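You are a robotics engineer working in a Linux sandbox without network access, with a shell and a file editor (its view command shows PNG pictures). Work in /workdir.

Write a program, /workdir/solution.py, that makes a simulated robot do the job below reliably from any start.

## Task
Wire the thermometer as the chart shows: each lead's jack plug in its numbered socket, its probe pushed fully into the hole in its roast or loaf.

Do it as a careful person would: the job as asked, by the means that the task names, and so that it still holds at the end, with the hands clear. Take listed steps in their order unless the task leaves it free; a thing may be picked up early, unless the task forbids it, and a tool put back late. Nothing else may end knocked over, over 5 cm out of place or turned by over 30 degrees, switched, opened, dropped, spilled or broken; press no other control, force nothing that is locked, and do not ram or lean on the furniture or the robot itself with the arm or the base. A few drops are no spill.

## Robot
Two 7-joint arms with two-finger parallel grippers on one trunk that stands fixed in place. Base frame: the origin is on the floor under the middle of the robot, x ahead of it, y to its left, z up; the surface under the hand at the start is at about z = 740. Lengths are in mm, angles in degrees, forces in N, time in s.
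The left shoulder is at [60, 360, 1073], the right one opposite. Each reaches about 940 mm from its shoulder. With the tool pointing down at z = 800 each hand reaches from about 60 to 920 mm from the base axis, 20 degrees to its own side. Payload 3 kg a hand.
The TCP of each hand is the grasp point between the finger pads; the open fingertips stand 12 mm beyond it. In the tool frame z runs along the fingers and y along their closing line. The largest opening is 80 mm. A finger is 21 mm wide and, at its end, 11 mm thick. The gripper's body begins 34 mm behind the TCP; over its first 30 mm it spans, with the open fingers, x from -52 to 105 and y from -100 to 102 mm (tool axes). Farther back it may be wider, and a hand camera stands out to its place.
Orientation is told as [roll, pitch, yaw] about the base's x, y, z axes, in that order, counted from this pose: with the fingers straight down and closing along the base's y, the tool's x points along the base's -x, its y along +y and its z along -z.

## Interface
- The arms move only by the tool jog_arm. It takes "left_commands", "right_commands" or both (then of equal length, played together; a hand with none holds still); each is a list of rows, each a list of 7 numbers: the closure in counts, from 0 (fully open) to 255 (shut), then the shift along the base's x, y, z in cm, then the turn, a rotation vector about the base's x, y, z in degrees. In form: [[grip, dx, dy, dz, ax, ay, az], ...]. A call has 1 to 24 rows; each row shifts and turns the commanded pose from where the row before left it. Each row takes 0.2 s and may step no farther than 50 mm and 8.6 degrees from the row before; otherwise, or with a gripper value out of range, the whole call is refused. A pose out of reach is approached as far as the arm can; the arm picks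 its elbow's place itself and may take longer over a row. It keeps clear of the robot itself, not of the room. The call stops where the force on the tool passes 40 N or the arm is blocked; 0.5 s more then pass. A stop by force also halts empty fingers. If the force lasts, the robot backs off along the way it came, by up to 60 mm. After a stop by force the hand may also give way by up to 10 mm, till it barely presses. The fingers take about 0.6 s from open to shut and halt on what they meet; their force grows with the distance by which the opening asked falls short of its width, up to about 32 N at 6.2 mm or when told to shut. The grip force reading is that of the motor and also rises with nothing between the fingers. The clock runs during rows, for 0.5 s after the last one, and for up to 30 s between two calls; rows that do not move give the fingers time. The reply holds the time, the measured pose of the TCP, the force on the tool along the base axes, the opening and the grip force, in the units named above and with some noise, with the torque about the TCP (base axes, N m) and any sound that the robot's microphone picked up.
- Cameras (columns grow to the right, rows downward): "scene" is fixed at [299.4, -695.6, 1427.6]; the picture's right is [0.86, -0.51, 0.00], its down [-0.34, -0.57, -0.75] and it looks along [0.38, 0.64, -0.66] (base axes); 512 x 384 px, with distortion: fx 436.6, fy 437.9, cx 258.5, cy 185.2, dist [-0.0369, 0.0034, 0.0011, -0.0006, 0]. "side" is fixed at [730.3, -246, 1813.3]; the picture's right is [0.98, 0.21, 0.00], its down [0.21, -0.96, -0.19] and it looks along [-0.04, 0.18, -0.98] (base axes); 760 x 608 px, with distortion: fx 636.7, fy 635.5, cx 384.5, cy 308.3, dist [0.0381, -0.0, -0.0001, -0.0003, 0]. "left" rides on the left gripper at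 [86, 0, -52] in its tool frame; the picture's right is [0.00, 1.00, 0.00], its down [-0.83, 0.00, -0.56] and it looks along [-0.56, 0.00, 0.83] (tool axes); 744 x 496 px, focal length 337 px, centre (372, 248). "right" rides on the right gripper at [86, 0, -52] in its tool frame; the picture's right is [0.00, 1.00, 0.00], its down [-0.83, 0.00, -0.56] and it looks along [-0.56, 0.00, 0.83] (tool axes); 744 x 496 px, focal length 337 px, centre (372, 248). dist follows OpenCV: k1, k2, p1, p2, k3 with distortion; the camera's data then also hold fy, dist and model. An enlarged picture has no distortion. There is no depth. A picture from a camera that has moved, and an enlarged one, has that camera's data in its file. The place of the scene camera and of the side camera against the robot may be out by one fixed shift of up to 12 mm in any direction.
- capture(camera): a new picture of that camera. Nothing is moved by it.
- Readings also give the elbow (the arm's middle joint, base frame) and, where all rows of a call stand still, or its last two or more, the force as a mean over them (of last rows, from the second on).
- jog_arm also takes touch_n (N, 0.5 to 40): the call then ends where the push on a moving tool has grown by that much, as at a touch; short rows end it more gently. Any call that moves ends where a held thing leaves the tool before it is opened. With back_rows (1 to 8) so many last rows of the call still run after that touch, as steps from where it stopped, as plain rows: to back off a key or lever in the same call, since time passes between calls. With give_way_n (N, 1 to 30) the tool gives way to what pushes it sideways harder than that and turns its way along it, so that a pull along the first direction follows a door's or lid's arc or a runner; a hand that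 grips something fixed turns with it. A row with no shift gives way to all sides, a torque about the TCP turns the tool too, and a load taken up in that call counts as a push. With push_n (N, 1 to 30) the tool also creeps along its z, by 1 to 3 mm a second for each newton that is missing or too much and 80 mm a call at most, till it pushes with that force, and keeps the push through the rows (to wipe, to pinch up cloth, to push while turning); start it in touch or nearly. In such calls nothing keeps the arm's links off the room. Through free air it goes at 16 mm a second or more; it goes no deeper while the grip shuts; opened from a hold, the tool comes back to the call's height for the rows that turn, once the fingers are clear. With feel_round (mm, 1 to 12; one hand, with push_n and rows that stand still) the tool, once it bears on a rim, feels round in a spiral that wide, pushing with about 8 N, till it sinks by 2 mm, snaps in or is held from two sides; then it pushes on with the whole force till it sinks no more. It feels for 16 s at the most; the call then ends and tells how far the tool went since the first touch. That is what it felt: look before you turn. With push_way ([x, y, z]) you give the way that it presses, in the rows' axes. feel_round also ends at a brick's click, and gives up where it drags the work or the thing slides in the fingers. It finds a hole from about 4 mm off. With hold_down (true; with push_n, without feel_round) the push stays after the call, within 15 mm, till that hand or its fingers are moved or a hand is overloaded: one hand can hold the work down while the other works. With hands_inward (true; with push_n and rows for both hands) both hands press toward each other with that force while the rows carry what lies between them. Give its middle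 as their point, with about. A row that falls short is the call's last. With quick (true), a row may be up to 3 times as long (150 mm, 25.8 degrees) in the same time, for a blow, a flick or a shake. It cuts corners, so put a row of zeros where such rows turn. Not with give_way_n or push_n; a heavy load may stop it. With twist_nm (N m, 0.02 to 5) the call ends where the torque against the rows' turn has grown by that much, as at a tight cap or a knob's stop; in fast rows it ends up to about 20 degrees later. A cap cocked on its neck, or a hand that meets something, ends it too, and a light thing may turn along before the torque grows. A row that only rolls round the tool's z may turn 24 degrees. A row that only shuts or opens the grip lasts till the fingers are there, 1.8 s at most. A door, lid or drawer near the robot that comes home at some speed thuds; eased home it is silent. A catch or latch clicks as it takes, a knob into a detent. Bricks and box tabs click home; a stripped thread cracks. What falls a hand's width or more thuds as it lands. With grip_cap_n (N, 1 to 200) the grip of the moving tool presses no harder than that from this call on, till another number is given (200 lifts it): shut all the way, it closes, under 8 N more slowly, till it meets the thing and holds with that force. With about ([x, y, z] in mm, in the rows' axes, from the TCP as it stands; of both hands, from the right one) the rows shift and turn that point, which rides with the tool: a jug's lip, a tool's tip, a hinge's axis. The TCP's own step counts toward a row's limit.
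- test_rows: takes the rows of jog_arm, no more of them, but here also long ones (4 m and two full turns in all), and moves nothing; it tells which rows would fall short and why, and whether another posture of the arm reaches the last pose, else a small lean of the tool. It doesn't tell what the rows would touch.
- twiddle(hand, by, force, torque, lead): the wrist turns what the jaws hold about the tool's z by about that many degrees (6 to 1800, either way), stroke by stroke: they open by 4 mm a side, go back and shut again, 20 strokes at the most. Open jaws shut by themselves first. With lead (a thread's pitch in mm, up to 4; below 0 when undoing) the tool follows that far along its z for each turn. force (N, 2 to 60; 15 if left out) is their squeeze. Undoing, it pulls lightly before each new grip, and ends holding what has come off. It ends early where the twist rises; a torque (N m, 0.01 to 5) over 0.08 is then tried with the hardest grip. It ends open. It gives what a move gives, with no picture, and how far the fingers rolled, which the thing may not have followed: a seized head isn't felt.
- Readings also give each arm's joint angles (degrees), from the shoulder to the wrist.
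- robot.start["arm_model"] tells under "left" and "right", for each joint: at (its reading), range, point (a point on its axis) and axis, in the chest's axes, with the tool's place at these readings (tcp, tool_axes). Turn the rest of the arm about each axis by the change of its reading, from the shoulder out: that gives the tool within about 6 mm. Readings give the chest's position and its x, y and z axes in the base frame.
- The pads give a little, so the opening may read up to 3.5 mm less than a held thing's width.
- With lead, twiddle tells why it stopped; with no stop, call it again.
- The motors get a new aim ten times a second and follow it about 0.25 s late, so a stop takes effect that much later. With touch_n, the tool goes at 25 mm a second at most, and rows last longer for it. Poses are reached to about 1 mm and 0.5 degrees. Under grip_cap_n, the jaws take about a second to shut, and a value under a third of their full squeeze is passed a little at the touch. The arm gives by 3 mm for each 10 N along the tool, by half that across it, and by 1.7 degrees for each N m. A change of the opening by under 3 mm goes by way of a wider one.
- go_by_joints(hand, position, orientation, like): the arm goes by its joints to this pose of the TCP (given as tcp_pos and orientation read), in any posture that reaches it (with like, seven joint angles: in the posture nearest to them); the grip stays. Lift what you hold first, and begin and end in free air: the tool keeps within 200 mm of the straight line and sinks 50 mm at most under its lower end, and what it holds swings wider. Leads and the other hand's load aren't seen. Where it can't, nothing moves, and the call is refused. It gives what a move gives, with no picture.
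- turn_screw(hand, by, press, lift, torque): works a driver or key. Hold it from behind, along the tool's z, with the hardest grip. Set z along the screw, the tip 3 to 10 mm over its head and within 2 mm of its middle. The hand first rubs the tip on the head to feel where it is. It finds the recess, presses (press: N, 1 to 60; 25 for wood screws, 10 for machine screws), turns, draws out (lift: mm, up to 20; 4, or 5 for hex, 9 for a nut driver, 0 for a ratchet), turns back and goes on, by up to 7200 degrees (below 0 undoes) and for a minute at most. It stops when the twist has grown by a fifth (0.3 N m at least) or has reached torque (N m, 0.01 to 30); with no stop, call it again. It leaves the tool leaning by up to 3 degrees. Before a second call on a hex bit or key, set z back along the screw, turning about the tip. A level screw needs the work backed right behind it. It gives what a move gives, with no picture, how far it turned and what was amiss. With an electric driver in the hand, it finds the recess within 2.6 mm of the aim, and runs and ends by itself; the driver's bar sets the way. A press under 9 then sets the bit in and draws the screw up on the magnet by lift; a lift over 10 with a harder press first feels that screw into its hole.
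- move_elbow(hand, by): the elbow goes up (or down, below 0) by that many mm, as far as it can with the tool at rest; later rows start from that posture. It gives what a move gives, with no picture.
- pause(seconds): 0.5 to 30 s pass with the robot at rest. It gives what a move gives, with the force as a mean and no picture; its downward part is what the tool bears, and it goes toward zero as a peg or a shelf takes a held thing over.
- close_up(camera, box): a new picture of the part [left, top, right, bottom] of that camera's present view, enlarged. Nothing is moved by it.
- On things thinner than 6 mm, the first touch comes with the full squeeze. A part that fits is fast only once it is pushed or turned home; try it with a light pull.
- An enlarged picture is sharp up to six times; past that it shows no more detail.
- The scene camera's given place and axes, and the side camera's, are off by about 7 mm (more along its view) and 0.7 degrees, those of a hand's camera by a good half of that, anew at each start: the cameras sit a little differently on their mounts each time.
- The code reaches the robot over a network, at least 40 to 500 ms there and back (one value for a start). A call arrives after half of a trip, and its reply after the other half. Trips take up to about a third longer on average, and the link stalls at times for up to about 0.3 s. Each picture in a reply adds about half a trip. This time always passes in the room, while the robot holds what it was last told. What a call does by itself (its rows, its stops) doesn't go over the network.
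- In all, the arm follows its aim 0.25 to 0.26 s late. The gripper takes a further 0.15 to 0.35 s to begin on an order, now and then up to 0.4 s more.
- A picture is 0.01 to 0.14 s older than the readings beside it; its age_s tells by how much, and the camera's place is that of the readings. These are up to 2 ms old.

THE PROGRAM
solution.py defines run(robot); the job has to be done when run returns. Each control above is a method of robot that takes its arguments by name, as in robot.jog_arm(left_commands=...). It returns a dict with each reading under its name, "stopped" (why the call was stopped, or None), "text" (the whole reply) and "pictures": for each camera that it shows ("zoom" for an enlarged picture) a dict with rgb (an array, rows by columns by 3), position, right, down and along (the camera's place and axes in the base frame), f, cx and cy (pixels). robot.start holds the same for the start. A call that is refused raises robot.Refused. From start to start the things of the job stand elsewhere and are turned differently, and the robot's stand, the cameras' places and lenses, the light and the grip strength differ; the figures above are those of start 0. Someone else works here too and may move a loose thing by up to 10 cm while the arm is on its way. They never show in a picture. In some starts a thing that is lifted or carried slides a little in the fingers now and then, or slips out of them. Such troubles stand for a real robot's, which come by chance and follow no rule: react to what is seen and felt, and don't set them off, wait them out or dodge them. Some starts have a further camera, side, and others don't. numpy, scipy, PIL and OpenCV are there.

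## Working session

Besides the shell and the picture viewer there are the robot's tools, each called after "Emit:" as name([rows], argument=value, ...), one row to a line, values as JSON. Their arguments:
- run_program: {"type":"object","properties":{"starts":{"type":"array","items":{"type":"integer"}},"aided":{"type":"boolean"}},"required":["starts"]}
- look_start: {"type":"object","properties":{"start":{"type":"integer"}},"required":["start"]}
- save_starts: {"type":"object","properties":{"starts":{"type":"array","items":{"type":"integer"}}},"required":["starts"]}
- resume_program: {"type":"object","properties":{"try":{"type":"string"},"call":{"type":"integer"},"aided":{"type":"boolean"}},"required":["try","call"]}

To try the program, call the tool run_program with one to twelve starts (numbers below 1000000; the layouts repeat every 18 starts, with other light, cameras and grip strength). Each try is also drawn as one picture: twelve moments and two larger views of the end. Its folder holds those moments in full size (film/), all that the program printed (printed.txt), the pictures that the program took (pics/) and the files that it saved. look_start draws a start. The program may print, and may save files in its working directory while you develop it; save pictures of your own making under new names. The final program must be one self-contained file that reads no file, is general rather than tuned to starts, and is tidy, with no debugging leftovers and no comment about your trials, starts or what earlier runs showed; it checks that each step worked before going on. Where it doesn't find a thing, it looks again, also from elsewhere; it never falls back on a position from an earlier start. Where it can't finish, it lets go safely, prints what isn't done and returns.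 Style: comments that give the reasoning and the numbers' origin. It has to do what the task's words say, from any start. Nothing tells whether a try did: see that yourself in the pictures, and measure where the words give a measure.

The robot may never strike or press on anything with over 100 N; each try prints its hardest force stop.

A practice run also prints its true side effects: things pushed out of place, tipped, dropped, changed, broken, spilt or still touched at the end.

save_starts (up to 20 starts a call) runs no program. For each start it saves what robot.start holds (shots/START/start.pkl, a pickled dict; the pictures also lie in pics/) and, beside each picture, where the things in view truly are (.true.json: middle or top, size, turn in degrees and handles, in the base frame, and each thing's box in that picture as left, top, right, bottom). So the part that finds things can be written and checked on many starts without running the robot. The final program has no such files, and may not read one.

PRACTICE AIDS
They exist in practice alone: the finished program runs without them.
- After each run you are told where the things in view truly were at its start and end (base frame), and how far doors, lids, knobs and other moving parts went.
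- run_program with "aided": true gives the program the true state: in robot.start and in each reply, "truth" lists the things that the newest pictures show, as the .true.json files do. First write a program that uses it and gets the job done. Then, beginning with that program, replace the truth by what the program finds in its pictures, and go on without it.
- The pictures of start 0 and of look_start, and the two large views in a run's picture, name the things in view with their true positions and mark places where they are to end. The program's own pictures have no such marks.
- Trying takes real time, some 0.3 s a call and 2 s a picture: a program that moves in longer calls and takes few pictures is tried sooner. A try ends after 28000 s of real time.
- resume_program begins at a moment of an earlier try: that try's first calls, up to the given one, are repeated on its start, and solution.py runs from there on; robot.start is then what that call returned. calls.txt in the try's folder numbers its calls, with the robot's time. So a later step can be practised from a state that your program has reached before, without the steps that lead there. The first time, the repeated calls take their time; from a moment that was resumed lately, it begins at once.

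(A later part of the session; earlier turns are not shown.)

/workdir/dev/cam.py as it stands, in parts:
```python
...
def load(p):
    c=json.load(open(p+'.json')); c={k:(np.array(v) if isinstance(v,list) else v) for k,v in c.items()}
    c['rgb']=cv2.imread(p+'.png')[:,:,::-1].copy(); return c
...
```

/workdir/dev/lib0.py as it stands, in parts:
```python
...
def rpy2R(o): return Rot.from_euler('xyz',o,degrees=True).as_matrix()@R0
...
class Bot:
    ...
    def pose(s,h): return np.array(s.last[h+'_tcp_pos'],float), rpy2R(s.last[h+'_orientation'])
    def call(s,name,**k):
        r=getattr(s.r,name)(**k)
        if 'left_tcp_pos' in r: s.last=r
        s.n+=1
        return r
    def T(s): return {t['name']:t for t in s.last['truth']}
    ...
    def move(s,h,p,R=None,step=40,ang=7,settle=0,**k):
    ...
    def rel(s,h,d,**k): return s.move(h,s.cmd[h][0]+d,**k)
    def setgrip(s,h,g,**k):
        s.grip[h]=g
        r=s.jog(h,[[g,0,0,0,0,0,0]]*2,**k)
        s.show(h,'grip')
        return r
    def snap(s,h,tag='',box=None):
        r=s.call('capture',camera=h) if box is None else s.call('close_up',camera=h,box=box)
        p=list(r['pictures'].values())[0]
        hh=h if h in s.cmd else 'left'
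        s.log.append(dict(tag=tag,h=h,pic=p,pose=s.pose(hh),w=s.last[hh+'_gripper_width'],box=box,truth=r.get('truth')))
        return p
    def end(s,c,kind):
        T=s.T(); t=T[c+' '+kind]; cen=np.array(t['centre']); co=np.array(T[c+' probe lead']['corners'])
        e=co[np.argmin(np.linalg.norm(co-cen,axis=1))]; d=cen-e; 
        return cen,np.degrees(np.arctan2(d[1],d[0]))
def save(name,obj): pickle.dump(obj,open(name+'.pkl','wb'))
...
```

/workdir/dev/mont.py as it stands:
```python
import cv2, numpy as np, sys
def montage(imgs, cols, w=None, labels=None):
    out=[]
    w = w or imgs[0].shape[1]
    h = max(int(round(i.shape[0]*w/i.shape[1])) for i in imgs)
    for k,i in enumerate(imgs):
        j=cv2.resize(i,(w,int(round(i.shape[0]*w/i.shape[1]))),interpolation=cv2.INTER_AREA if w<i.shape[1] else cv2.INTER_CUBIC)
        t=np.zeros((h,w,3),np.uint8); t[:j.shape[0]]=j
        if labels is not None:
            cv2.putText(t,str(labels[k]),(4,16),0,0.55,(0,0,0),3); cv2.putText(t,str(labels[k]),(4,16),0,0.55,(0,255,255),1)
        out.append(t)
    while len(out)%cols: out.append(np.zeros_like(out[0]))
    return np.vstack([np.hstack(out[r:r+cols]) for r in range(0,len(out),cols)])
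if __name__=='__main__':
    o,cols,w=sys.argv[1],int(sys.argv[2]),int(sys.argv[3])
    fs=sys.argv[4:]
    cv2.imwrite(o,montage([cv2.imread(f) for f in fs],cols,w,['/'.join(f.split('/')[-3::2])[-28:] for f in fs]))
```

View /workdir/view/a.png

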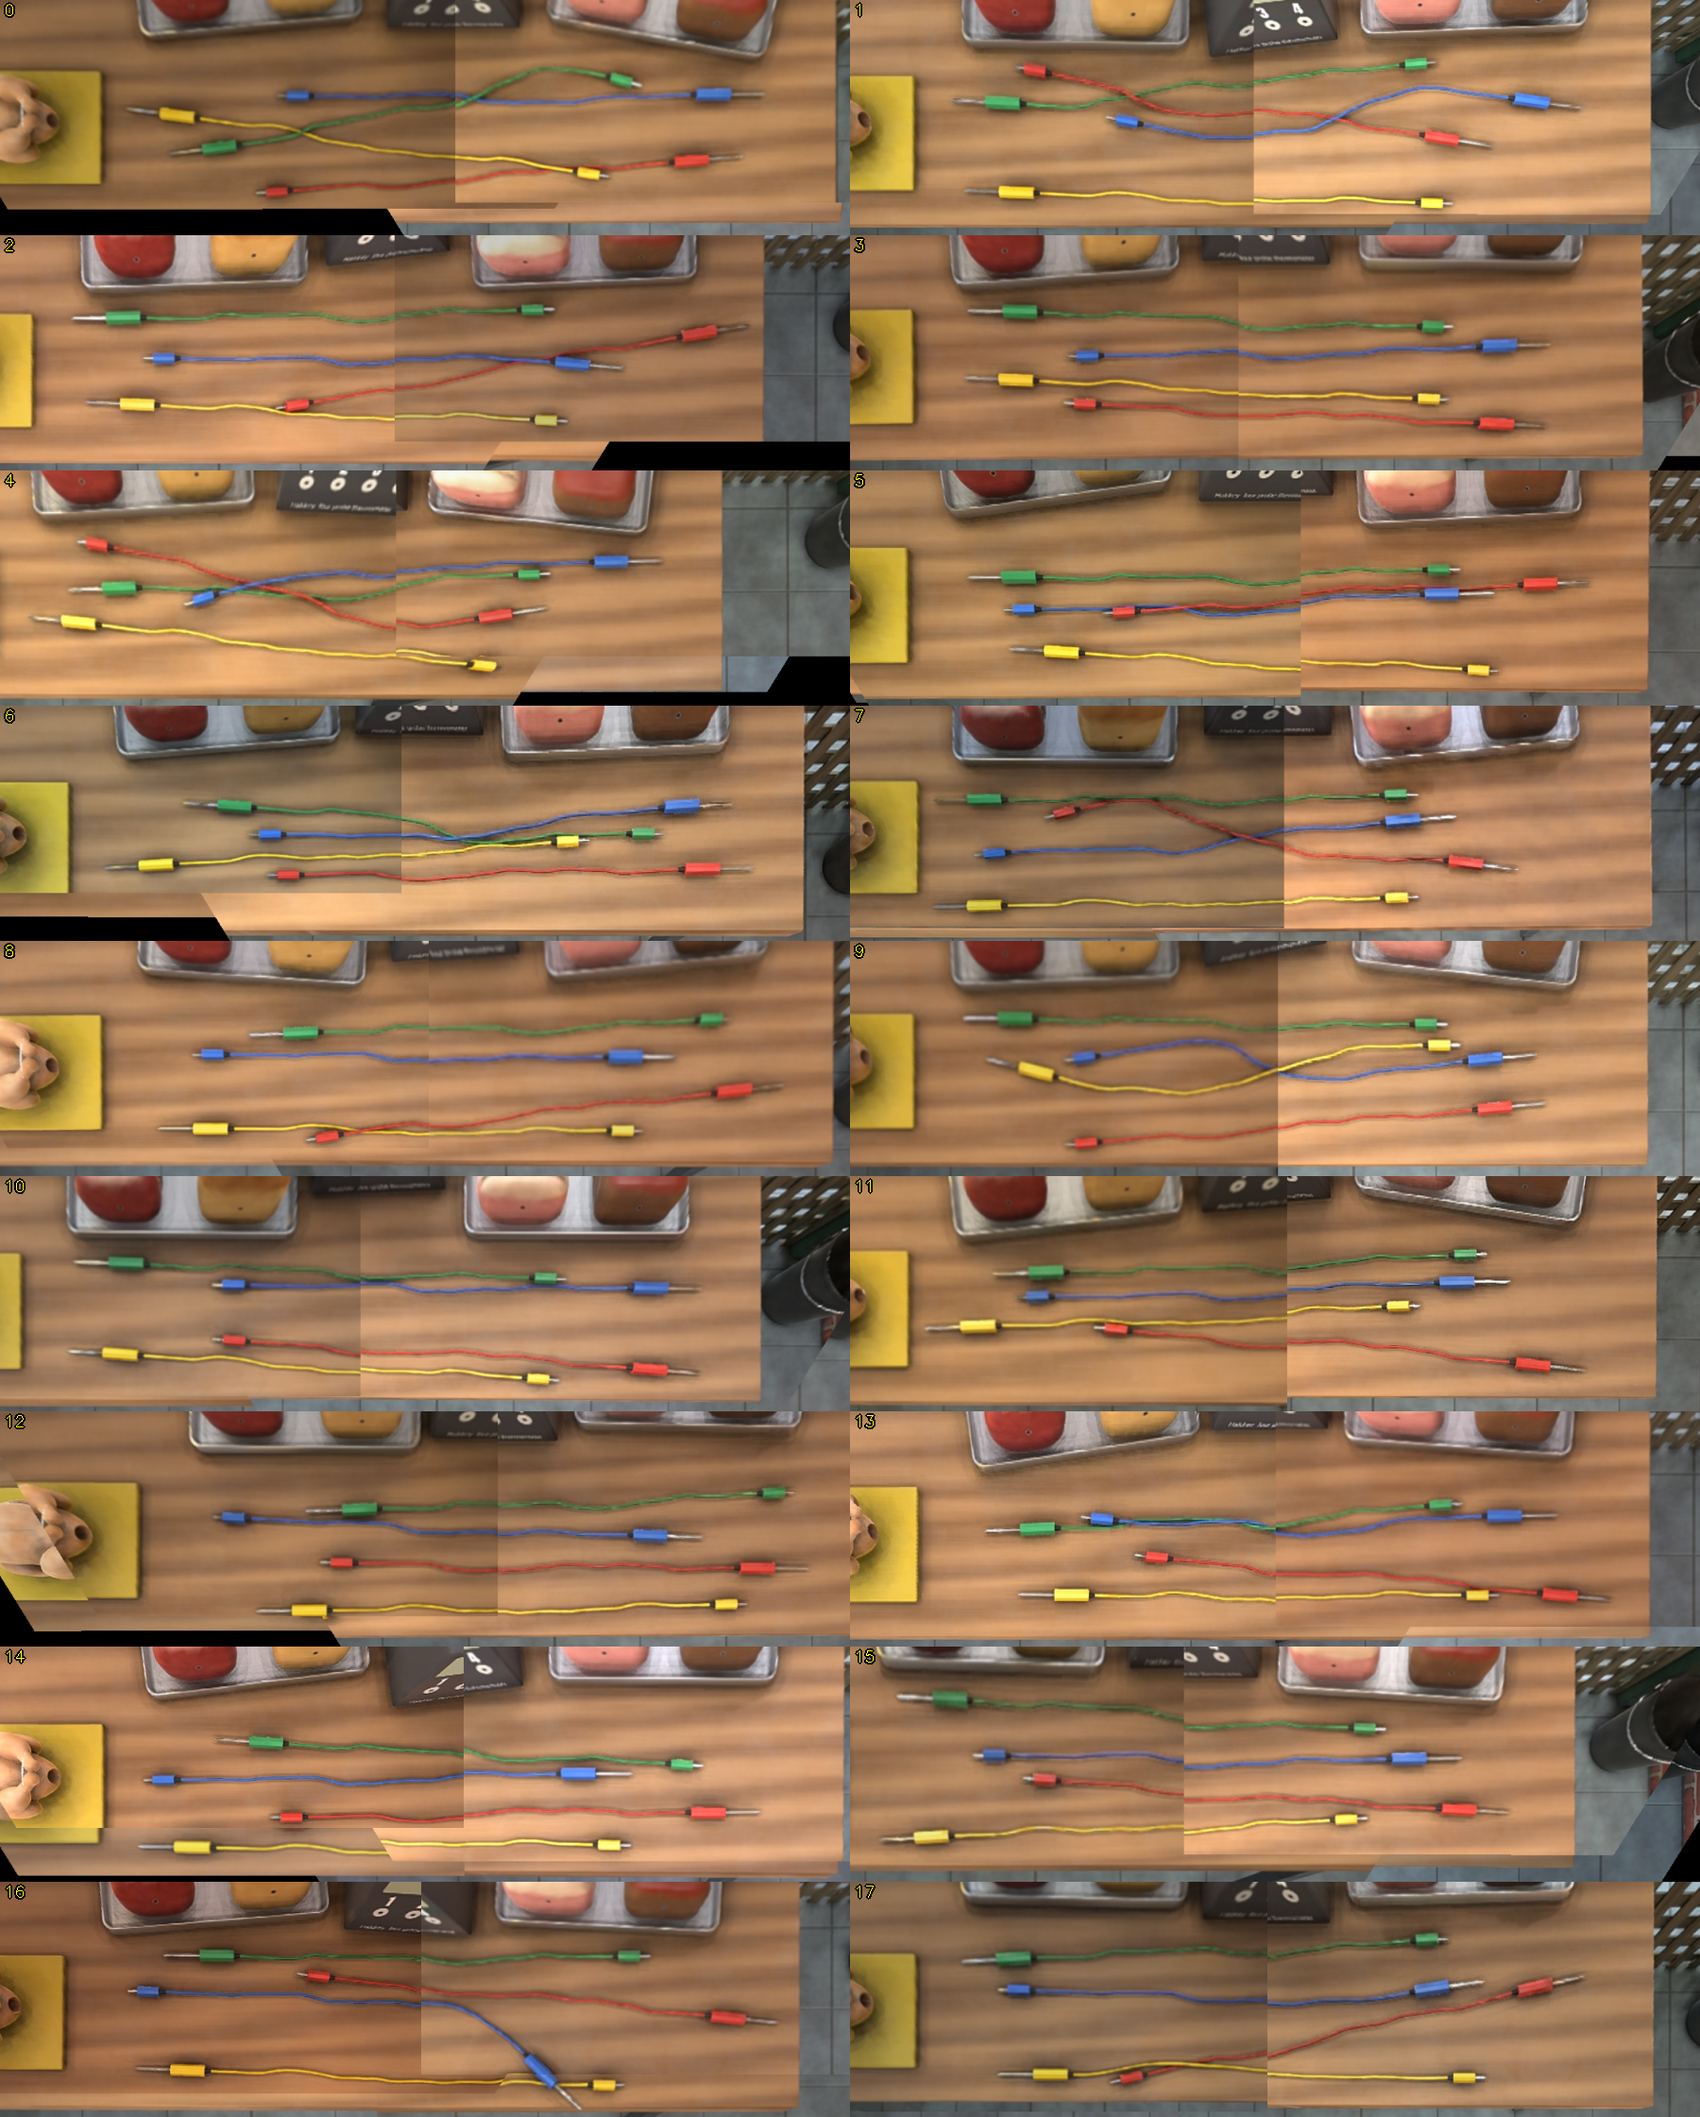

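```bash
cd /workdir && cat > dev/e17.py <<'EOF'
CASES={(661,238):('blue','jack plug'),(618,196):('red','jack plug'),(602,210):('red','jack plug'),(569,-219):('yellow','jack plug'),(624,-189):('yellow','jack plug'),(633,-213):('blue','probe'),(540,134):('red','jack plug'),(635,296):('blue','jack plug')}
def run(robot):
    b=Bot(robot); Z=[250,300,494,463]
    b.move('left',[480,380,1050],rpy2R([0,0,0])); b.move('right',[480,-380,1050],rpy2R([0,0,0]))
    b.last=dict(b.last,truth=b.call('capture',camera='scene')['truth']+b.call('capture',camera='left')['truth']+b.call('capture',camera='right')['truth'])
    for (x,y),(col,kind) in CASES.items():
        c,yaw=b.end(col,kind)
        if abs(c[0]-x)+abs(c[1]-y)<3: break
    h='left' if c[1]>0 else 'right'; TH=22 if kind!='probe' else 15; n=col+' '+kind
    def inhand():
        t=b.T()[n]; p,R=b.pose(h); f=R@[-np.cos(np.radians(TH)),0,np.sin(np.radians(TH))]; d=np.array(t['centre'])-p
        print('   INHAND fwd %.1f lat %.1f up %.1f tilt %d'%(d@f,d@R[:,1],d[2],t['tilt']))
    u=np.array([np.cos(np.radians(yaw)),np.sin(np.radians(yaw)),0])
    R=rpy2R([0,-TH,yaw])
    tcp=c-u*(13 if kind!='probe' else 30); tcp[2]=755
    b.grip[h]=int(255*(1-(18 if kind!='probe' else 20)/80))
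    b.move(h,tcp+[0,0,100],R)
    b.move(h,tcp+[0,0,16],R,step=15,settle=2); b.rel(h,np.r_[(tcp-b.pose(h)[0])[:2],0],settle=2); b.snap(h,'above',Z)
    b.rel(h,[0,0,-22],touch_n=3,step=1.5); b.snap(h,'down',Z)
    b.setgrip(h,255); b.snap(h,'grip',Z); inhand()
    b.rel(h,[0,0,50],step=10); b.snap(h,'lift',Z); inhand()
    b.move(h,[690,30 if kind!='probe' else -150,810],rpy2R([0,-TH,0]),step=20); b.snap(h,'carry',Z); inhand()
    b.call('pause',seconds=15); b.snap(h,'wait',Z); inhand()
    save('log',b.log)
EOF
cat dev/lib0.py dev/e17.py > solution.py
```

```text
(no output)
```

Emit:
run_program(starts=[13,5,11,0,6,2], aided=true)

```text
start 13: the program ran to its end; ended at 43 s after 19 calls; force stops 0; side effects: th blue lead jack is still touched; picture: runs/020_start13/film.png
truly, at the start (base frame, mm): blue probe lead middle [652.0, -31.0, 743.0]; blue jack plug middle [661.0, 238.0, 746.0], turned -90.0 degrees; blue probe middle [662.0, -325.0, 747.0], turned -1.0 degrees; yellow probe lead middle [559.0, -2.0, 742.0]; yellow jack plug middle [558.0, -273.0, 746.0], turned -179.0 degrees; yellow probe middle [562.0, 294.0, 747.0], turned -1.0 degrees; green probe lead middle [659.0, 44.0, 743.0]; green jack plug middle [676.0, -225.0, 746.0], turned -174.0 degrees; green probe middle [647.0, 338.0, 747.0], turned 0.0 degrees; red probe lead middle [585.0, -102.0, 742.0]; red jack plug middle [611.0, 168.0, 746.0], turned 176.0 degrees; red probe middle [556.0, -396.0, 747.0], turned -6.0 degrees; meat loaf middle [840.0, -321.0, 780.0], turned -94.0 degrees; pork roast middle [848.0, -182.0, 782.0], turned -94.0 degrees; roasting tin middle [845.0, -252.0, 749.0], turned -94.0 degrees
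truly, at the end (base frame, mm): blue probe lead middle [636.0, -93.0, 754.0]; blue jack plug middle [702.0, 29.0, 800.0], turned 122.0 degrees; blue probe middle [664.0, -367.0, 748.0], turned -161.0 degrees; yellow probe lead middle [559.0, -2.0, 742.0]; yellow jack plug middle [558.0, -273.0, 746.0], turned -179.0 degrees; yellow probe middle [562.0, 294.0, 747.0], turned -1.0 degrees; green probe lead middle [654.0, 43.0, 743.0]; green jack plug middle [676.0, -225.0, 747.0], turned -175.0 degrees; green probe middle [646.0, 338.0, 748.0], turned 5.0 degrees; red probe lead middle [585.0, -102.0, 742.0]; red jack plug middle [611.0, 168.0, 746.0], turned 176.0 degrees; red probe middle [556.0, -396.0, 747.0], turned -6.0 degrees; grey thermometer middle [825.0, 9.0, 804.0], turned -91.0 degrees; bread loaf middle [853.0, 201.0, 794.0], turned -81.0 degrees; pork roast middle [848.0, -182.0, 782.0], turned -94.0 degrees; roasting tin middle [840.0, 270.0, 749.0], turned -81.0 degrees
1 move [ 480.  380. 1050.] left [478.0, 379.5, 1050.2] [-0.1, 0.0, -0.1] F [0.1, 0.6, 0.6] w 79.6 0.2  
2 move [ 480. -380. 1050.] right [478.4, -380.8, 1050.1] [0.0, -0.2, 0.0] F [0.2, -1.3, -1.0] w 80.1 0.1  
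6 move [659.4 225.1 855. ] left [658.2, 222.0, 856.8] [0.0, -21.9, 82.7] F [0.1, -1.4, -0.4] w 18.1 0.0  
7 move [659.4 225.1 771. ] left [658.8, 224.6, 770.5] [0.0, -21.9, 82.7] F [0.9, -0.1, -0.4] w 18.1 0.0  
8 move [660.  225.6 771. ] left [659.1, 225.0, 770.7] [0.0, -21.9, 82.7] F [0.6, 0.6, 0.7] w 18.1 0.0  
10 move [660.  225.6 749. ] left [660.9, 226.9, 757.9] [-0.1, -22.0, 82.9] F [0.7, -0.4, -0.7] w 18.1 0.0 stopped in row 11 (left hand): the force on the tool changed by as muc 
12 grip left [660.1, 225.5, 757.6] [-0.1, -22.0, 82.9] F [0.0, 0.4, -0.4] w 11.0 25.9  
   INHAND fwd 13.6 lat -0.2 up -10.6 tilt 89
14 move [660.9 226.9 807.9] left [660.6, 226.2, 807.2] [-0.1, -22.0, 82.8] F [0.1, 0.7, -0.7] w 11.0 25.0  
   INHAND fwd 13.7 lat 1.4 up -10.2 tilt 89
16 move [690.  30. 810.] left [688.5, 29.8, 811.3] [0.2, -22.3, -0.2] F [0.2, 0.2, 0.3] w 11.0 24.9  
   INHAND fwd 13.4 lat -0.8 up -11.3 tilt 89
   INHAND fwd 13.3 lat -0.9 up -11.5 tilt 89

start 5: the program ran to its end; ended at 40 s after 19 calls; force stops 0; side effects: th red lead jack is still touched; picture: runs/020_start5/film.png
truly, at the start (base frame, mm): blue probe lead middle [625.0, 55.0, 742.0]; blue jack plug middle [622.0, 325.0, 746.0], turned -177.0 degrees; blue probe middle [633.0, -241.0, 747.0], turned 0.0 degrees; yellow probe lead middle [548.0, -2.0, 742.0]; yellow jack plug middle [532.0, -272.0, 746.0], turned 178.0 degrees; yellow probe middle [567.0, 294.0, 747.0], turned -5.0 degrees; green probe lead middle [664.0, 52.0, 742.0]; green jack plug middle [665.0, -219.0, 746.0], turned -178.0 degrees; green probe middle [663.0, 348.0, 747.0], turned -1.0 degrees; red probe lead middle [635.0, -74.0, 743.0]; red jack plug middle [618.0, 196.0, 746.0], turned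 -89.0 degrees; red probe middle [648.0, -370.0, 747.0], turned 2.0 degrees; grey thermometer middle [813.0, 10.0, 804.0], turned -90.0 degrees; bread loaf middle [871.0, 219.0, 794.0], turned -82.0 degrees; beef roast middle [844.0, 357.0, 786.0], turned -82.0 degrees; roasting tin middle [859.0, 288.0, 749.0], turned -82.0 degrees
truly, at the end (base frame, mm): blue probe lead middle [624.0, 55.0, 742.0]; blue jack plug middle [622.0, 326.0, 747.0], turned -177.0 degrees; blue probe middle [633.0, -241.0, 747.0], turned 1.0 degrees; yellow probe lead middle [548.0, -2.0, 742.0]; yellow jack plug middle [532.0, -272.0, 746.0], turned 178.0 degrees; yellow probe middle [567.0, 294.0, 747.0], turned -5.0 degrees; green probe lead middle [664.0, 52.0, 742.0]; green jack plug middle [665.0, -219.0, 746.0], turned -178.0 degrees; green probe middle [663.0, 348.0, 747.0], turned -1.0 degrees; red probe lead middle [618.0, -107.0, 754.0]; red jack plug middle [704.0, 31.0, 799.0], turned -91.0 degrees; red probe middle [648.0, -375.0, 747.0], turned -4.0 degrees; grey thermometer middle [813.0, 10.0, 804.0], turned -90.0 degrees; pork roast middle [820.0, -182.0, 782.0], turned -87.0 degrees; bread loaf middle [871.0, 219.0, 794.0], turned -82.0 degrees; roasting tin middle [859.0, 288.0, 749.0], turned -82.0 degrees
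1 move [ 480.  380. 1050.] left [482.7, 380.5, 1048.4] [-0.2, -0.1, 0.0] F [0.3, -0.6, 0.7] w 79.9 0.0  
2 move [ 480. -380. 1050.] right [481.1, -379.5, 1050.6] [0.2, -0.1, 0.0] F [-1.1, -1.0, 0.1] w 80.0 0.0  
6 move [618.5 183.  855. ] left [618.7, 182.9, 854.3] [0.1, -21.8, 92.7] F [-0.1, 0.5, -0.8] w 18.2 0.1  
7 move [618.5 183.  771. ] left [619.3, 183.9, 772.9] [0.0, -21.9, 92.4] F [-0.1, 0.8, -0.5] w 18.2 0.2  
8 move [617.8 182.1 771. ] left [619.7, 181.6, 770.6] [0.0, -21.9, 92.4] F [0.1, 0.3, 0.1] w 18.2 0.1  
10 move [617.8 182.1 749. ] left [618.1, 180.9, 758.5] [0.0, -21.9, 92.4] F [0.5, 0.0, 0.3] w 18.2 0.1 stopped in row 10 (left hand): the force on the tool changed by as muc 
12 grip left [617.1, 182.9, 757.8] [0.0, -21.9, 92.4] F [-0.9, 0.5, 0.3] w 10.7 30.9  
   INHAND fwd 13.1 lat -0.4 up -11.8 tilt 90
14 move [618.1 180.9 808.5] left [616.3, 181.6, 809.5] [0.0, -21.9, 92.4] F [-0.1, -0.6, -0.7] w 10.7 31.3  
   INHAND fwd 14.4 lat -1.3 up -11.5 tilt 90
16 move [690.  30. 810.] left [688.6, 30.6, 809.4] [0.2, -22.2, 0.0] F [-0.7, 0.4, -0.3] w 10.7 30.5  
   INHAND fwd 15.4 lat 0.3 up -11.4 tilt 90
   INHAND fwd 15.5 lat 0.4 up -10.5 tilt 90

start 11: the program ran to its end; ended at 41 s after 19 calls; force stops 0; side effects: th red lead jack is still touched; picture: runs/020_start11/film.png
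truly, at the start (base frame, mm): blue probe lead middle [650.0, 39.0, 742.0]; blue jack plug middle [644.0, 310.0, 746.0], turned -177.0 degrees; blue probe middle [657.0, -256.0, 747.0], turned 0.0 degrees; yellow probe lead middle [615.0, 107.0, 742.0]; yellow jack plug middle [626.0, -164.0, 746.0], turned -177.0 degrees; yellow probe middle [605.0, 403.0, 747.0], turned 1.0 degrees; green probe lead middle [684.0, 21.0, 742.0]; green jack plug middle [693.0, -250.0, 746.0], turned -176.0 degrees; green probe middle [674.0, 317.0, 747.0], turned 1.0 degrees; red probe lead middle [578.0, -60.0, 742.0]; red jack plug middle [602.0, 210.0, 746.0], turned 175.0 degrees; red probe middle [548.0, -355.0, 747.0], turned -7.0 degrees; meat loaf middle [839.0, -333.0, 780.0], turned -99.0 degrees; pork roast middle [858.0, -194.0, 782.0], turned -99.0 degrees
truly, at the end (base frame, mm): blue probe lead middle [650.0, 39.0, 742.0]; blue jack plug middle [644.0, 310.0, 746.0], turned -177.0 degrees; blue probe middle [657.0, -256.0, 747.0], turned 0.0 degrees; yellow probe lead middle [615.0, 107.0, 742.0]; yellow jack plug middle [626.0, -163.0, 746.0], turned -175.0 degrees; yellow probe middle [605.0, 403.0, 747.0], turned 1.0 degrees; green probe lead middle [684.0, 21.0, 742.0]; green jack plug middle [693.0, -250.0, 746.0], turned -176.0 degrees; green probe middle [674.0, 317.0, 747.0], turned 1.0 degrees; red probe lead middle [565.0, -84.0, 753.0]; red jack plug middle [703.0, 29.0, 798.0], turned -72.0 degrees; red probe middle [549.0, -351.0, 747.0], turned -10.0 degrees; grey thermometer middle [809.0, 17.0, 804.0], turned -86.0 degrees; bread loaf middle [841.0, 208.0, 794.0], turned -84.0 degrees; pork roast middle [858.0, -194.0, 782.0], turned -99.0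 degrees; roasting tin middle [831.0, 277.0, 749.0], turned -84.0 degrees
1 move [ 480.  380. 1050.] left [479.9, 377.4, 1049.7] [-0.1, 0.0, -0.2] F [-0.4, 0.2, 0.4] w 79.7 0.1  
2 move [ 480. -380. 1050.] right [481.0, -379.7, 1048.2] [0.0, -0.1, 0.0] F [-1.0, -0.7, -0.2] w 79.9 0.1  
6 move [600.9 197.  855. ] left [602.2, 195.7, 854.7] [-0.1, -21.8, 85.5] F [0.1, 0.7, -0.1] w 18.6 0.0  
7 move [600.9 197.  771. ] left [601.4, 196.0, 769.6] [0.1, -22.2, 85.3] F [-0.8, 0.1, 0.2] w 18.6 0.0  
8 move [600.4 198.1 771. ] left [600.7, 199.1, 771.0] [0.0, -22.1, 85.3] F [0.0, -0.3, 1.1] w 18.6 0.1  
10 move [600.4 198.1 749. ] left [599.6, 196.7, 757.9] [0.0, -22.1, 85.3] F [1.1, 0.5, 1.6] w 18.6 0.0 stopped in row 11 (left hand): the force on the tool changed by as muc 
12 grip left [599.6, 196.6, 758.0] [0.0, -22.1, 85.3] F [0.5, 0.0, 1.3] w 10.8 23.2  
   INHAND fwd 13.4 lat -0.3 up -12.0 tilt 90
14 move [599.6 196.7 807.9] left [601.1, 195.7, 806.1] [0.1, -22.2, 85.3] F [-0.2, 0.0, -0.1] w 10.8 24.1  
   INHAND fwd 13.3 lat 0.2 up -12.1 tilt 90
16 move [690.  30. 810.] left [689.5, 29.2, 809.8] [0.1, -22.2, 0.2] F [-0.6, 0.4, -0.1] w 10.8 24.3  
   INHAND fwd 13.5 lat -0.3 up -11.8 tilt 90
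   INHAND fwd 13.5 lat -0.6 up -11.9 tilt 90

start 0: the program ran to its end; ended at 40 s after 19 calls; force stops 0; side effects: th yellow lead jack is still touched; picture: runs/020_start0/film.png
truly, at the start (base frame, mm): blue probe lead middle [671.0, -105.0, 742.0]; blue jack plug middle [672.0, 166.0, 746.0], turned -179.0 degrees; blue probe middle [675.0, -400.0, 747.0], turned -1.0 degrees; yellow probe lead middle [606.0, 49.0, 743.0]; yellow jack plug middle [569.0, -219.0, 746.0], turned -103.0 degrees; yellow probe middle [647.0, 342.0, 747.0], turned -9.0 degrees; green probe lead middle [662.0, -2.0, 744.0]; green jack plug middle [693.0, -263.0, 746.0], turned 169.0 degrees; green probe middle [599.0, 286.0, 747.0], turned 3.0 degrees; red probe lead middle [565.0, -77.0, 742.0]; red jack plug middle [543.0, 194.0, 746.0], turned -174.0 degrees; red probe middle [588.0, -372.0, 747.0], turned 4.0 degrees; pork roast middle [854.0, -252.0, 782.0], turned -101.0 degrees; meat loaf middle [830.0, -390.0, 780.0], turned -101.0 degrees; roasting tin middle [843.0, -321.0, 749.0], turned -101.0 degrees; grey thermometer middle [813.0, -40.0, 804.0], turned -90.0 degrees
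truly, at the end (base frame, mm): blue probe lead middle [672.0, -104.0, 742.0]; blue jack plug middle [672.0, 166.0, 747.0], turned 179.0 degrees; blue probe middle [675.0, -400.0, 747.0], turned -1.0 degrees; yellow probe lead middle [595.0, 110.0, 756.0]; yellow jack plug middle [702.0, 31.0, 802.0], turned -2.0 degrees; yellow probe middle [645.0, 348.0, 748.0], turned -2.0 degrees; green probe lead middle [661.0, -1.0, 744.0]; green jack plug middle [693.0, -263.0, 746.0], turned 168.0 degrees; green probe middle [599.0, 287.0, 747.0], turned 2.0 degrees; red probe lead middle [577.0, 55.0, 743.0]; red jack plug middle [539.0, 223.0, 747.0], turned -37.0 degrees; red probe middle [651.0, -122.0, 748.0], turned -179.0 degrees; grey thermometer middle [813.0, -40.0, 804.0], turned -90.0 degrees; bread loaf middle [868.0, 164.0, 794.0], turned -84.0 degrees; roasting tin middle [858.0, 233.0, 749.0], turned -84.0 degrees; beef roast middle [846.0, 303.0, 786.0], turned -84.0 degrees
1 move [ 480.  380. 1050.] left [480.5, 379.6, 1051.2] [-0.1, -0.1, -0.1] F [-0.3, -0.2, -0.4] w 80.0 0.2  
2 move [ 480. -380. 1050.] right [482.3, -383.9, 1052.5] [0.0, -0.1, 0.0] F [-1.2, 0.4, 0.6] w 79.9 0.0  
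6 move [ 571.2 -206.2  855. ] right [571.4, -207.6, 855.9] [0.0, -21.8, -100.1] F [0.2, 0.2, 0.6] w 18.1 0.1  
7 move [ 571.2 -206.2  771. ] right [572.8, -207.2, 772.0] [0.0, -21.9, -100.0] F [-0.1, -0.7, 0.2] w 18.1 0.0  
8 move [ 569.7 -205.2  771. ] right [572.3, -205.9, 773.6] [0.0, -21.9, -100.0] F [-0.5, 0.4, 0.2] w 18.1 0.1  
10 move [ 569.7 -205.2  749. ] right [570.9, -207.1, 755.2] [0.0, -21.9, -100.1] F [0.1, -0.3, 0.8] w 18.1 0.2 stopped in row 14 (right hand): the force on the tool changed by as mu 
12 grip right [570.9, -207.0, 755.3] [0.0, -21.9, -100.1] F [0.2, -1.3, 0.3] w 10.7 31.5  
   INHAND fwd 13.3 lat -0.6 up -8.3 tilt 89
14 move [ 570.9 -207.1  805.2] right [570.4, -205.3, 806.0] [0.0, -21.9, -100.0] F [-0.6, 0.5, 1.0] w 10.7 32.2  
   INHAND fwd 13.9 lat 0.0 up -9.0 tilt 89
16 move [690.  30. 810.] right [689.3, 32.5, 810.8] [-0.4, -21.9, 0.2] F [-0.6, -0.1, 0.5] w 10.7 31.8  
   INHAND fwd 13.7 lat -1.5 up -8.8 tilt 89
   INHAND fwd 13.1 lat -1.4 up -8.8 tilt 89

start 6: the program ran to its end; ended at 45 s after 19 calls; force stops 0; side effects: th yellow lead jack is still touched; picture: runs/020_start6/film.png
truly, at the start (base frame, mm): blue probe lead middle [643.0, -60.0, 743.0]; blue jack plug middle [633.0, 210.0, 746.0], turned -177.0 degrees; blue probe middle [670.0, -354.0, 747.0], turned 3.0 degrees; yellow probe lead middle [608.0, 81.0, 742.0]; yellow jack plug middle [624.0, -189.0, 746.0], turned -174.0 degrees; yellow probe middle [592.0, 377.0, 747.0], turned 2.0 degrees; green probe lead middle [646.0, -19.0, 742.0]; green jack plug middle [634.0, -287.0, 746.0], turned -176.0 degrees; green probe middle [672.0, 274.0, 747.0], turned -6.0 degrees; red probe lead middle [583.0, -85.0, 742.0]; red jack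 plug middle [580.0, 186.0, 746.0], turned -177.0 degrees; red probe middle [587.0, -381.0, 747.0], turned 0.0 degrees; bread loaf middle [853.0, 199.0, 794.0], turned -85.0 degrees; beef roast middle [834.0, 338.0, 786.0], turned -85.0 degrees; roasting tin middle [845.0, 269.0, 749.0], turned -85.0 degrees; grey thermometer middle [815.0, 8.0, 804.0], turned -91.0 degrees
truly, at the end (base frame, mm): blue probe lead middle [643.0, -60.0, 743.0]; blue jack plug middle [633.0, 210.0, 746.0], turned -177.0 degrees; blue probe middle [670.0, -354.0, 747.0], turned 3.0 degrees; yellow probe lead middle [604.0, 137.0, 754.0]; yellow jack plug middle [703.0, 30.0, 798.0], turned 103.0 degrees; yellow probe middle [582.0, 403.0, 748.0], turned 13.0 degrees; green probe lead middle [645.0, -19.0, 742.0]; green jack plug middle [634.0, -288.0, 747.0], turned -179.0 degrees; green probe middle [672.0, 274.0, 747.0], turned -5.0 degrees; red probe lead middle [576.0, -85.0, 742.0]; red jack plug middle [579.0, 184.0, 747.0], turned -7.0 degrees; red probe middle [587.0, -381.0, 747.0], turned 2.0 degrees; grey thermometer middle [815.0, 8.0, 804.0], turned -91.0 degrees; bread loaf middle [853.0, 199.0, 794.0], turned -85.0 degrees; pork roast middle [830.0, -173.0, 782.0], turned -88.0 degrees; roasting tin middle [845.0, 269.0, 749.0], turned -85.0 degrees
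1 move [ 480.  380. 1050.] left [478.3, 381.5, 1050.1] [-0.1, -0.1, -0.2] F [-0.8, 0.8, 0.2] w 79.8 0.1  
2 move [ 480. -380. 1050.] right [477.5, -381.0, 1050.3] [0.3, 0.0, 0.1] F [0.2, 0.2, 0.1] w 79.9 0.1  
6 move [ 622.9 -176.   855. ] right [621.7, -176.0, 855.8] [-0.1, -21.9, -85.7] F [-0.3, 0.6, -0.4] w 17.7 0.1  
7 move [ 622.9 -176.   771. ] right [620.7, -176.1, 771.3] [0.0, -22.2, -85.4] F [0.2, -0.1, -0.2] w 17.7 0.0  
8 move [ 625.1 -176.   771. ] right [624.0, -177.1, 770.7] [0.0, -22.2, -85.4] F [0.0, 0.0, -0.4] w 17.7 0.1  
10 move [ 625.1 -176.   749. ] right [624.2, -176.5, 757.8] [0.1, -22.2, -85.4] F [0.5, -0.5, 1.3] w 17.7 0.5 stopped in row 11 (right hand): the force on the tool changed by as mu 
12 grip right [624.2, -176.5, 758.0] [0.1, -22.2, -85.4] F [0.2, 0.3, 0.8] w 10.5 35.0  
   INHAND fwd 12.6 lat 0.8 up -11.0 tilt 91
14 move [ 624.2 -176.5  807.8] right [623.5, -175.9, 807.4] [0.1, -22.2, -85.4] F [0.5, 0.8, 0.0] w 10.5 35.0  
   INHAND fwd 13.1 lat 0.4 up -11.4 tilt 91
16 move [690.  30. 810.] right [691.0, 31.8, 809.2] [-0.4, -22.0, 0.4] F [0.6, 0.5, 0.3] w 10.5 35.3  
   INHAND fwd 12.0 lat -1.8 up -11.2 tilt 91
   INHAND fwd 11.8 lat -1.5 up -11.6 tilt 91

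start 2: the program ran to its end; ended at 43 s after 19 calls; force stops 0; side effects: th blue lead probe is still touched; picture: runs/020_start2/film.png
truly, at the start (base frame, mm): blue probe lead middle [642.0, 82.0, 743.0]; blue jack plug middle [644.0, 354.0, 746.0], turned -179.0 degrees; blue probe middle [633.0, -213.0, 747.0], turned -89.0 degrees; yellow probe lead middle [571.0, 109.0, 742.0]; yellow jack plug middle [559.0, -162.0, 746.0], turned 179.0 degrees; yellow probe middle [584.0, 405.0, 747.0], turned -3.0 degrees; green probe lead middle [701.0, 127.0, 742.0]; green jack plug middle [706.0, -143.0, 746.0], turned -177.0 degrees; green probe middle [696.0, 423.0, 747.0], turned 0.0 degrees; red probe lead middle [628.0, -88.0, 742.0]; red jack plug middle [582.0, 179.0, 746.0], turned -167.0 degrees; red probe middle [679.0, -379.0, 747.0], turned 9.0 degrees; meat loaf middle [841.0, -275.0, 780.0], turned -87.0 degrees; pork roast middle [832.0, -135.0, 782.0], turned -87.0 degrees; beef roast middle [826.0, 384.0, 786.0], turned -88.0 degrees; roasting tin middle [838.0, -205.0, 749.0], turned -87.0 degrees
truly, at the end (base frame, mm): blue probe lead middle [628.0, 61.0, 754.0]; blue jack plug middle [642.0, 328.0, 747.0], turned -3.0 degrees; blue probe middle [719.0, -152.0, 800.0], turned -131.0 degrees; yellow probe lead middle [571.0, 109.0, 742.0]; yellow jack plug middle [559.0, -162.0, 746.0], turned 179.0 degrees; yellow probe middle [584.0, 405.0, 747.0], turned -3.0 degrees; green probe lead middle [701.0, 127.0, 742.0]; green jack plug middle [706.0, -143.0, 746.0], turned -177.0 degrees; green probe middle [696.0, 423.0, 747.0], turned 0.0 degrees; red probe lead middle [627.0, -87.0, 742.0]; red jack plug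 middle [582.0, 180.0, 746.0], turned -168.0 degrees; red probe middle [679.0, -379.0, 747.0], turned 9.0 degrees; pork roast middle [848.0, -127.0, 782.0], turned -87.0 degrees; roasting tin middle [838.0, -205.0, 749.0], turned -87.0 degrees; meat loaf middle [841.0, -275.0, 780.0], turned -87.0 degrees; grey thermometer middle [823.0, 59.0, 804.0], turned -83.0 degrees
1 move [ 480.  380. 1050.] left [481.2, 379.1, 1048.6] [0.0, 0.0, -0.1] F [0.0, 0.1, -0.5] w 80.0 0.0  
2 move [ 480. -380. 1050.] right [478.5, -377.6, 1051.6] [0.2, -0.1, 0.0] F [-0.7, 0.9, 0.6] w 79.9 0.1  
6 move [ 635.4 -183.1  855. ] right [633.1, -182.6, 857.0] [-0.1, -15.0, -94.7] F [-0.2, 0.1, -0.8] w 19.4 0.0  
7 move [ 635.4 -183.1  771. ] right [635.4, -181.3, 773.0] [-0.1, -15.0, -94.5] F [-0.4, 0.1, -0.9] w 19.4 0.0  
8 move [ 635.5 -184.9  771. ] right [636.7, -183.8, 775.0] [-0.1, -15.0, -94.5] F [-0.3, 0.0, -0.2] w 19.4 0.0  
10 move [ 635.5 -184.9  749. ] right [635.3, -184.2, 757.4] [-0.1, -15.0, -94.6] F [-0.3, -0.5, 1.0] w 19.4 0.1 stopped in row 12 (right hand): the force on the tool changed by as mu 
12 grip right [635.3, -184.2, 757.5] [-0.1, -15.0, -94.6] F [-0.2, -0.1, 0.5] w 12.6 33.7  
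   INHAND fwd 28.9 lat 0.0 up -10.5 tilt 90
14 move [ 635.3 -184.2  807.4] right [635.2, -184.6, 807.7] [-0.1, -15.0, -94.6] F [-0.3, -0.3, 0.5] w 12.6 33.8  
   INHAND fwd 29.5 lat 0.2 up -10.7 tilt 90
16 move [ 690. -150.  810.] right [689.3, -151.1, 809.5] [0.0, -15.1, -0.6] F [-4.1, -1.1, 0.8] w 12.6 33.9  
   INHAND fwd 29.7 lat -0.6 up -10.5 tilt 90
   INHAND fwd 29.4 lat -0.5 up -10.6 tilt 90
```

```bash
cd /workdir && python3 - <<'EOF'
import pickle,sys,cv2
sys.path.insert(0,'dev')
from mont import montage
ims=[];lab=[]
for s in (13,5,11,0,6,2):
    L=pickle.load(open(f'runs/020_start{s}/log.pkl','rb'))
    for l in L[:5]: ims.append(l['pic']['rgb'][:,:,::-1]); lab.append(f"{s} {l['tag']}")
cv2.imwrite('view/a.png',montage(ims,5,380,lab))
EOF
```

```text
(no output)
```

View /workdir/view/a.png

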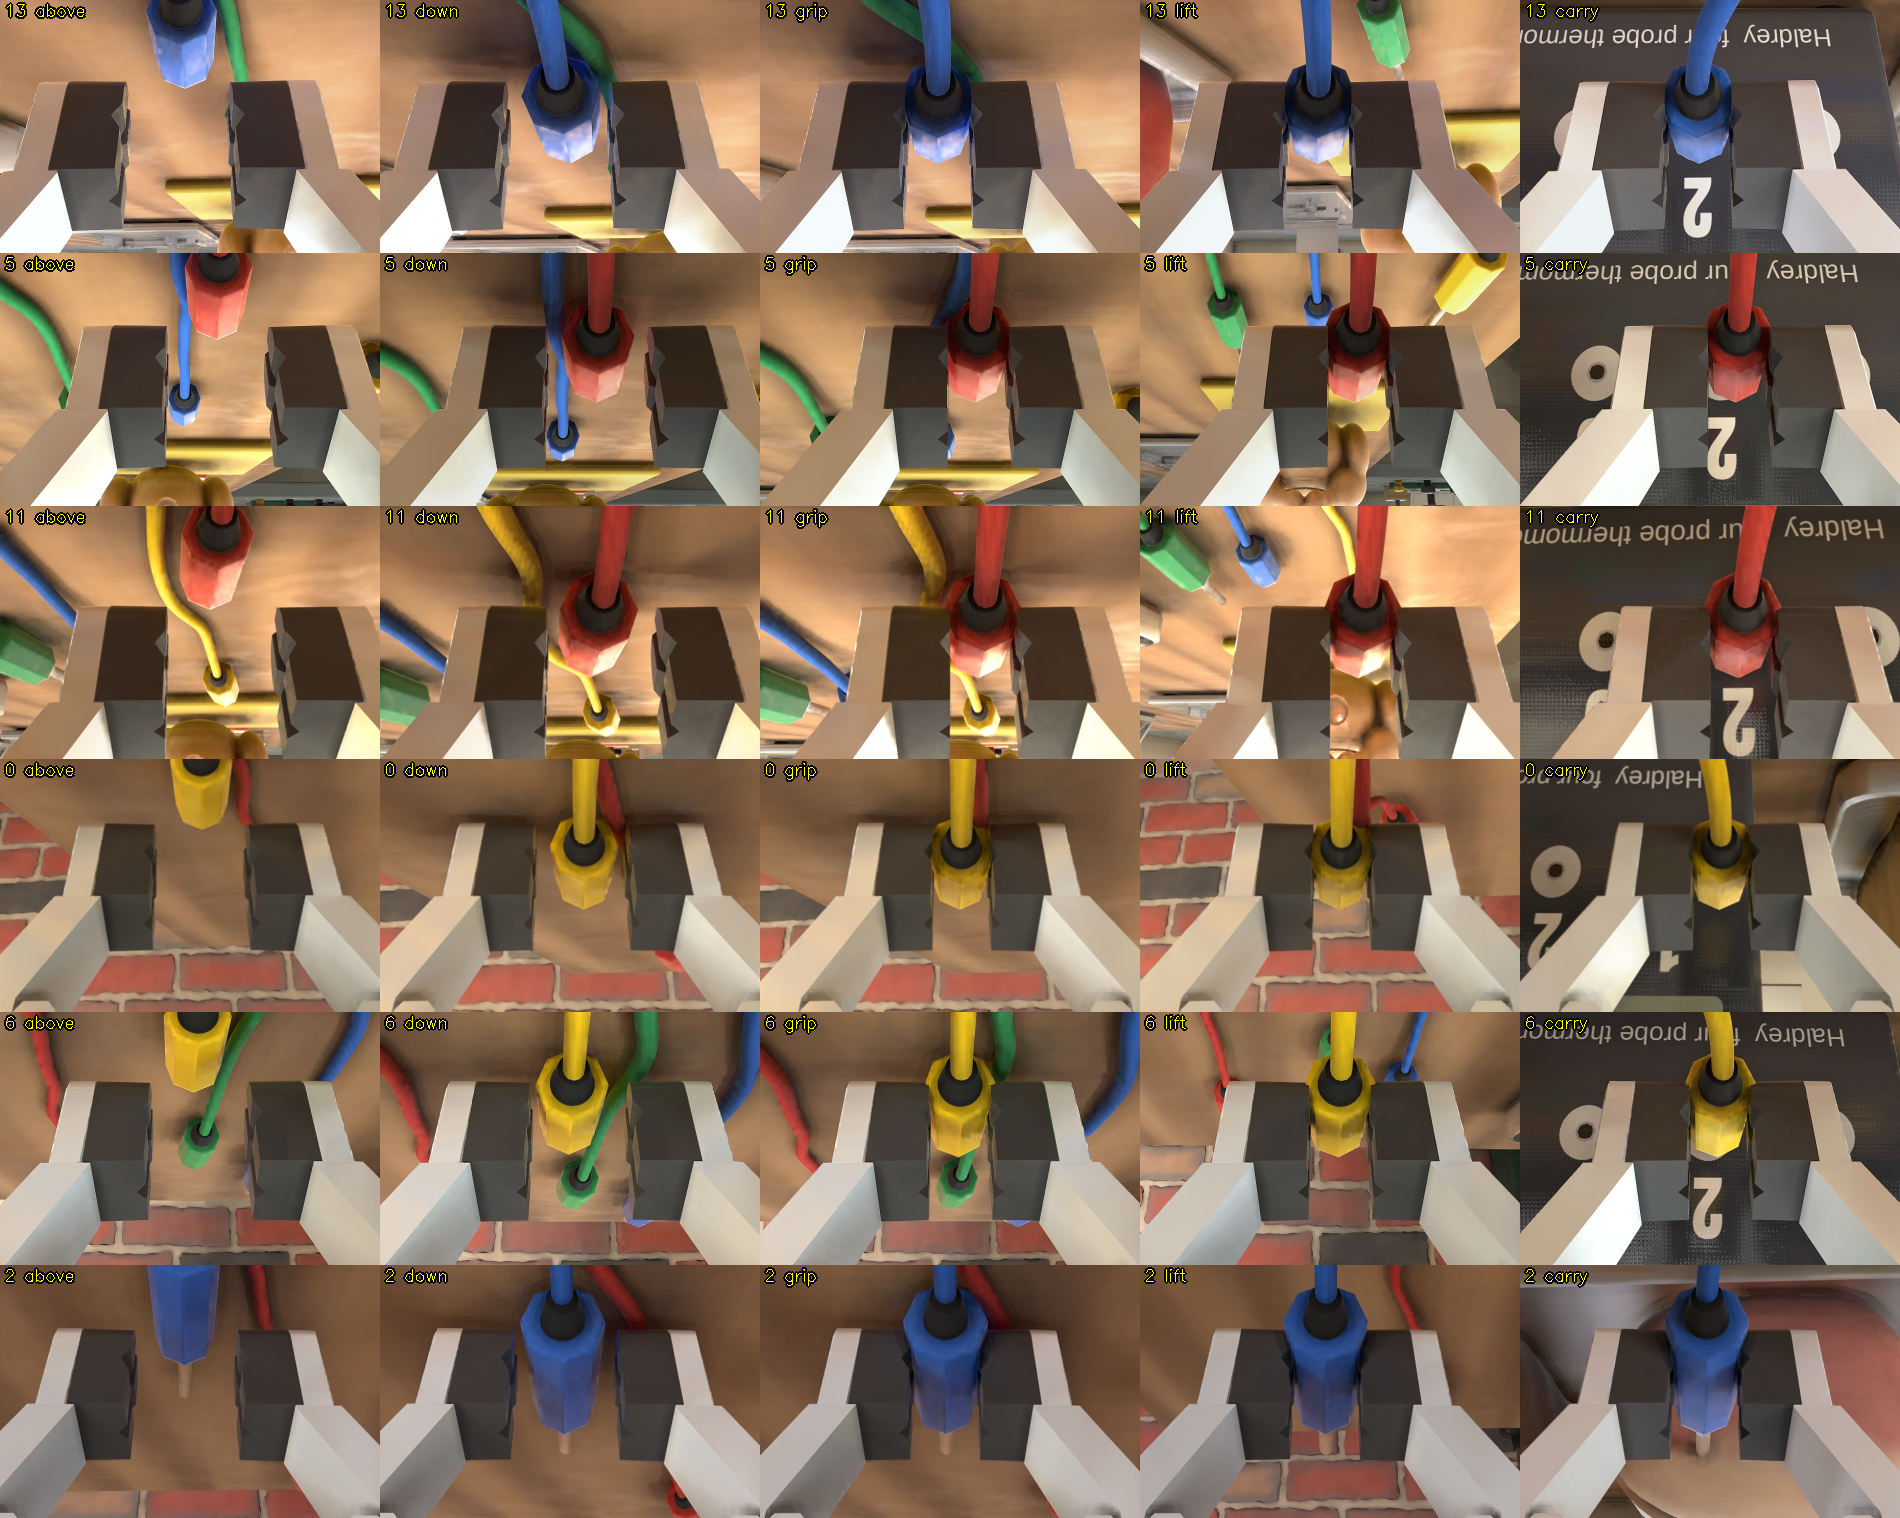

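```bash
cd /workdir && python3 - <<'EOF'
import pickle,sys,cv2,numpy as np
sys.path.insert(0,'dev')
from mont import montage
ims=[];lab=[]
for s,h in ((0,'left'),(5,'left'),(13,'right'),(19,'right'),(23,'left'),(26,'right')):
    im=cv2.imread(f'shots/{s}/pics/000_{h}.png')
    ims.append(cv2.resize(im[320:496,110:630],None,fx=2,fy=2,interpolation=cv2.INTER_CUBIC)); lab.append(f'{s} {h}')
cv2.imwrite('view/a.png',montage(ims,2,900,lab))
L=pickle.load(open('runs/003_start0/log.pkl','rb'))
print([(i,l['tag'],l['h'],l['w'],l['box']) for i,l in enumerate(L) if l['tag']!='ba'])
L=pickle.load(open('runs/011_start3/log.pkl','rb'))
cv2.imwrite('view/b.png',cv2.resize(L[0]['pic']['rgb'][:,:,::-1],None,fx=2,fy=2,interpolation=cv2.INTER_CUBIC)); print({k:v for k,v in L[0]['pic'].items() if k!='rgb'},L[0]['w'])
EOF
```

```text
[(10, 'f', 'left', 80.0, None), (11, 'f', 'left', 80.0, [180, 300, 564, 496]), (12, 'f', 'left', 40.1, None), (13, 'f', 'left', 40.1, [250, 320, 494, 483]), (14, 'f', 'left', 13.2, None), (15, 'f', 'left', 13.2, [250, 320, 494, 483]), (16, 'f', 'left', 0.0, None), (17, 'f', 'left', 0.0, [250, 320, 494, 483]), (28, 'f', 'right', 79.9, None), (29, 'f', 'right', 79.9, [180, 300, 564, 496]), (30, 'f', 'right', 40.0, None), (31, 'f', 'right', 40.0, [250, 320, 494, 483]), (32, 'f', 'right', 13.0, None), (33, 'f', 'right', 13.0, [250, 320, 494, 483]), (34, 'f', 'right', 0.0, None), (35, 'f', 'right', 0.0, [250, 320, 494, 483])]
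{'position': array([ 652.5, -191.6,  810.2]), 'right': array([0.9998, 0.0216, 0.0013]), 'down': array([ 0.0131, -0.6538,  0.7566]), 'along': array([ 0.0171, -0.7564, -0.6539]), 'f': 1025.0, 'cx': 372.0, 'cy': -158.2, 'age_s': 0.024} 28.3
```

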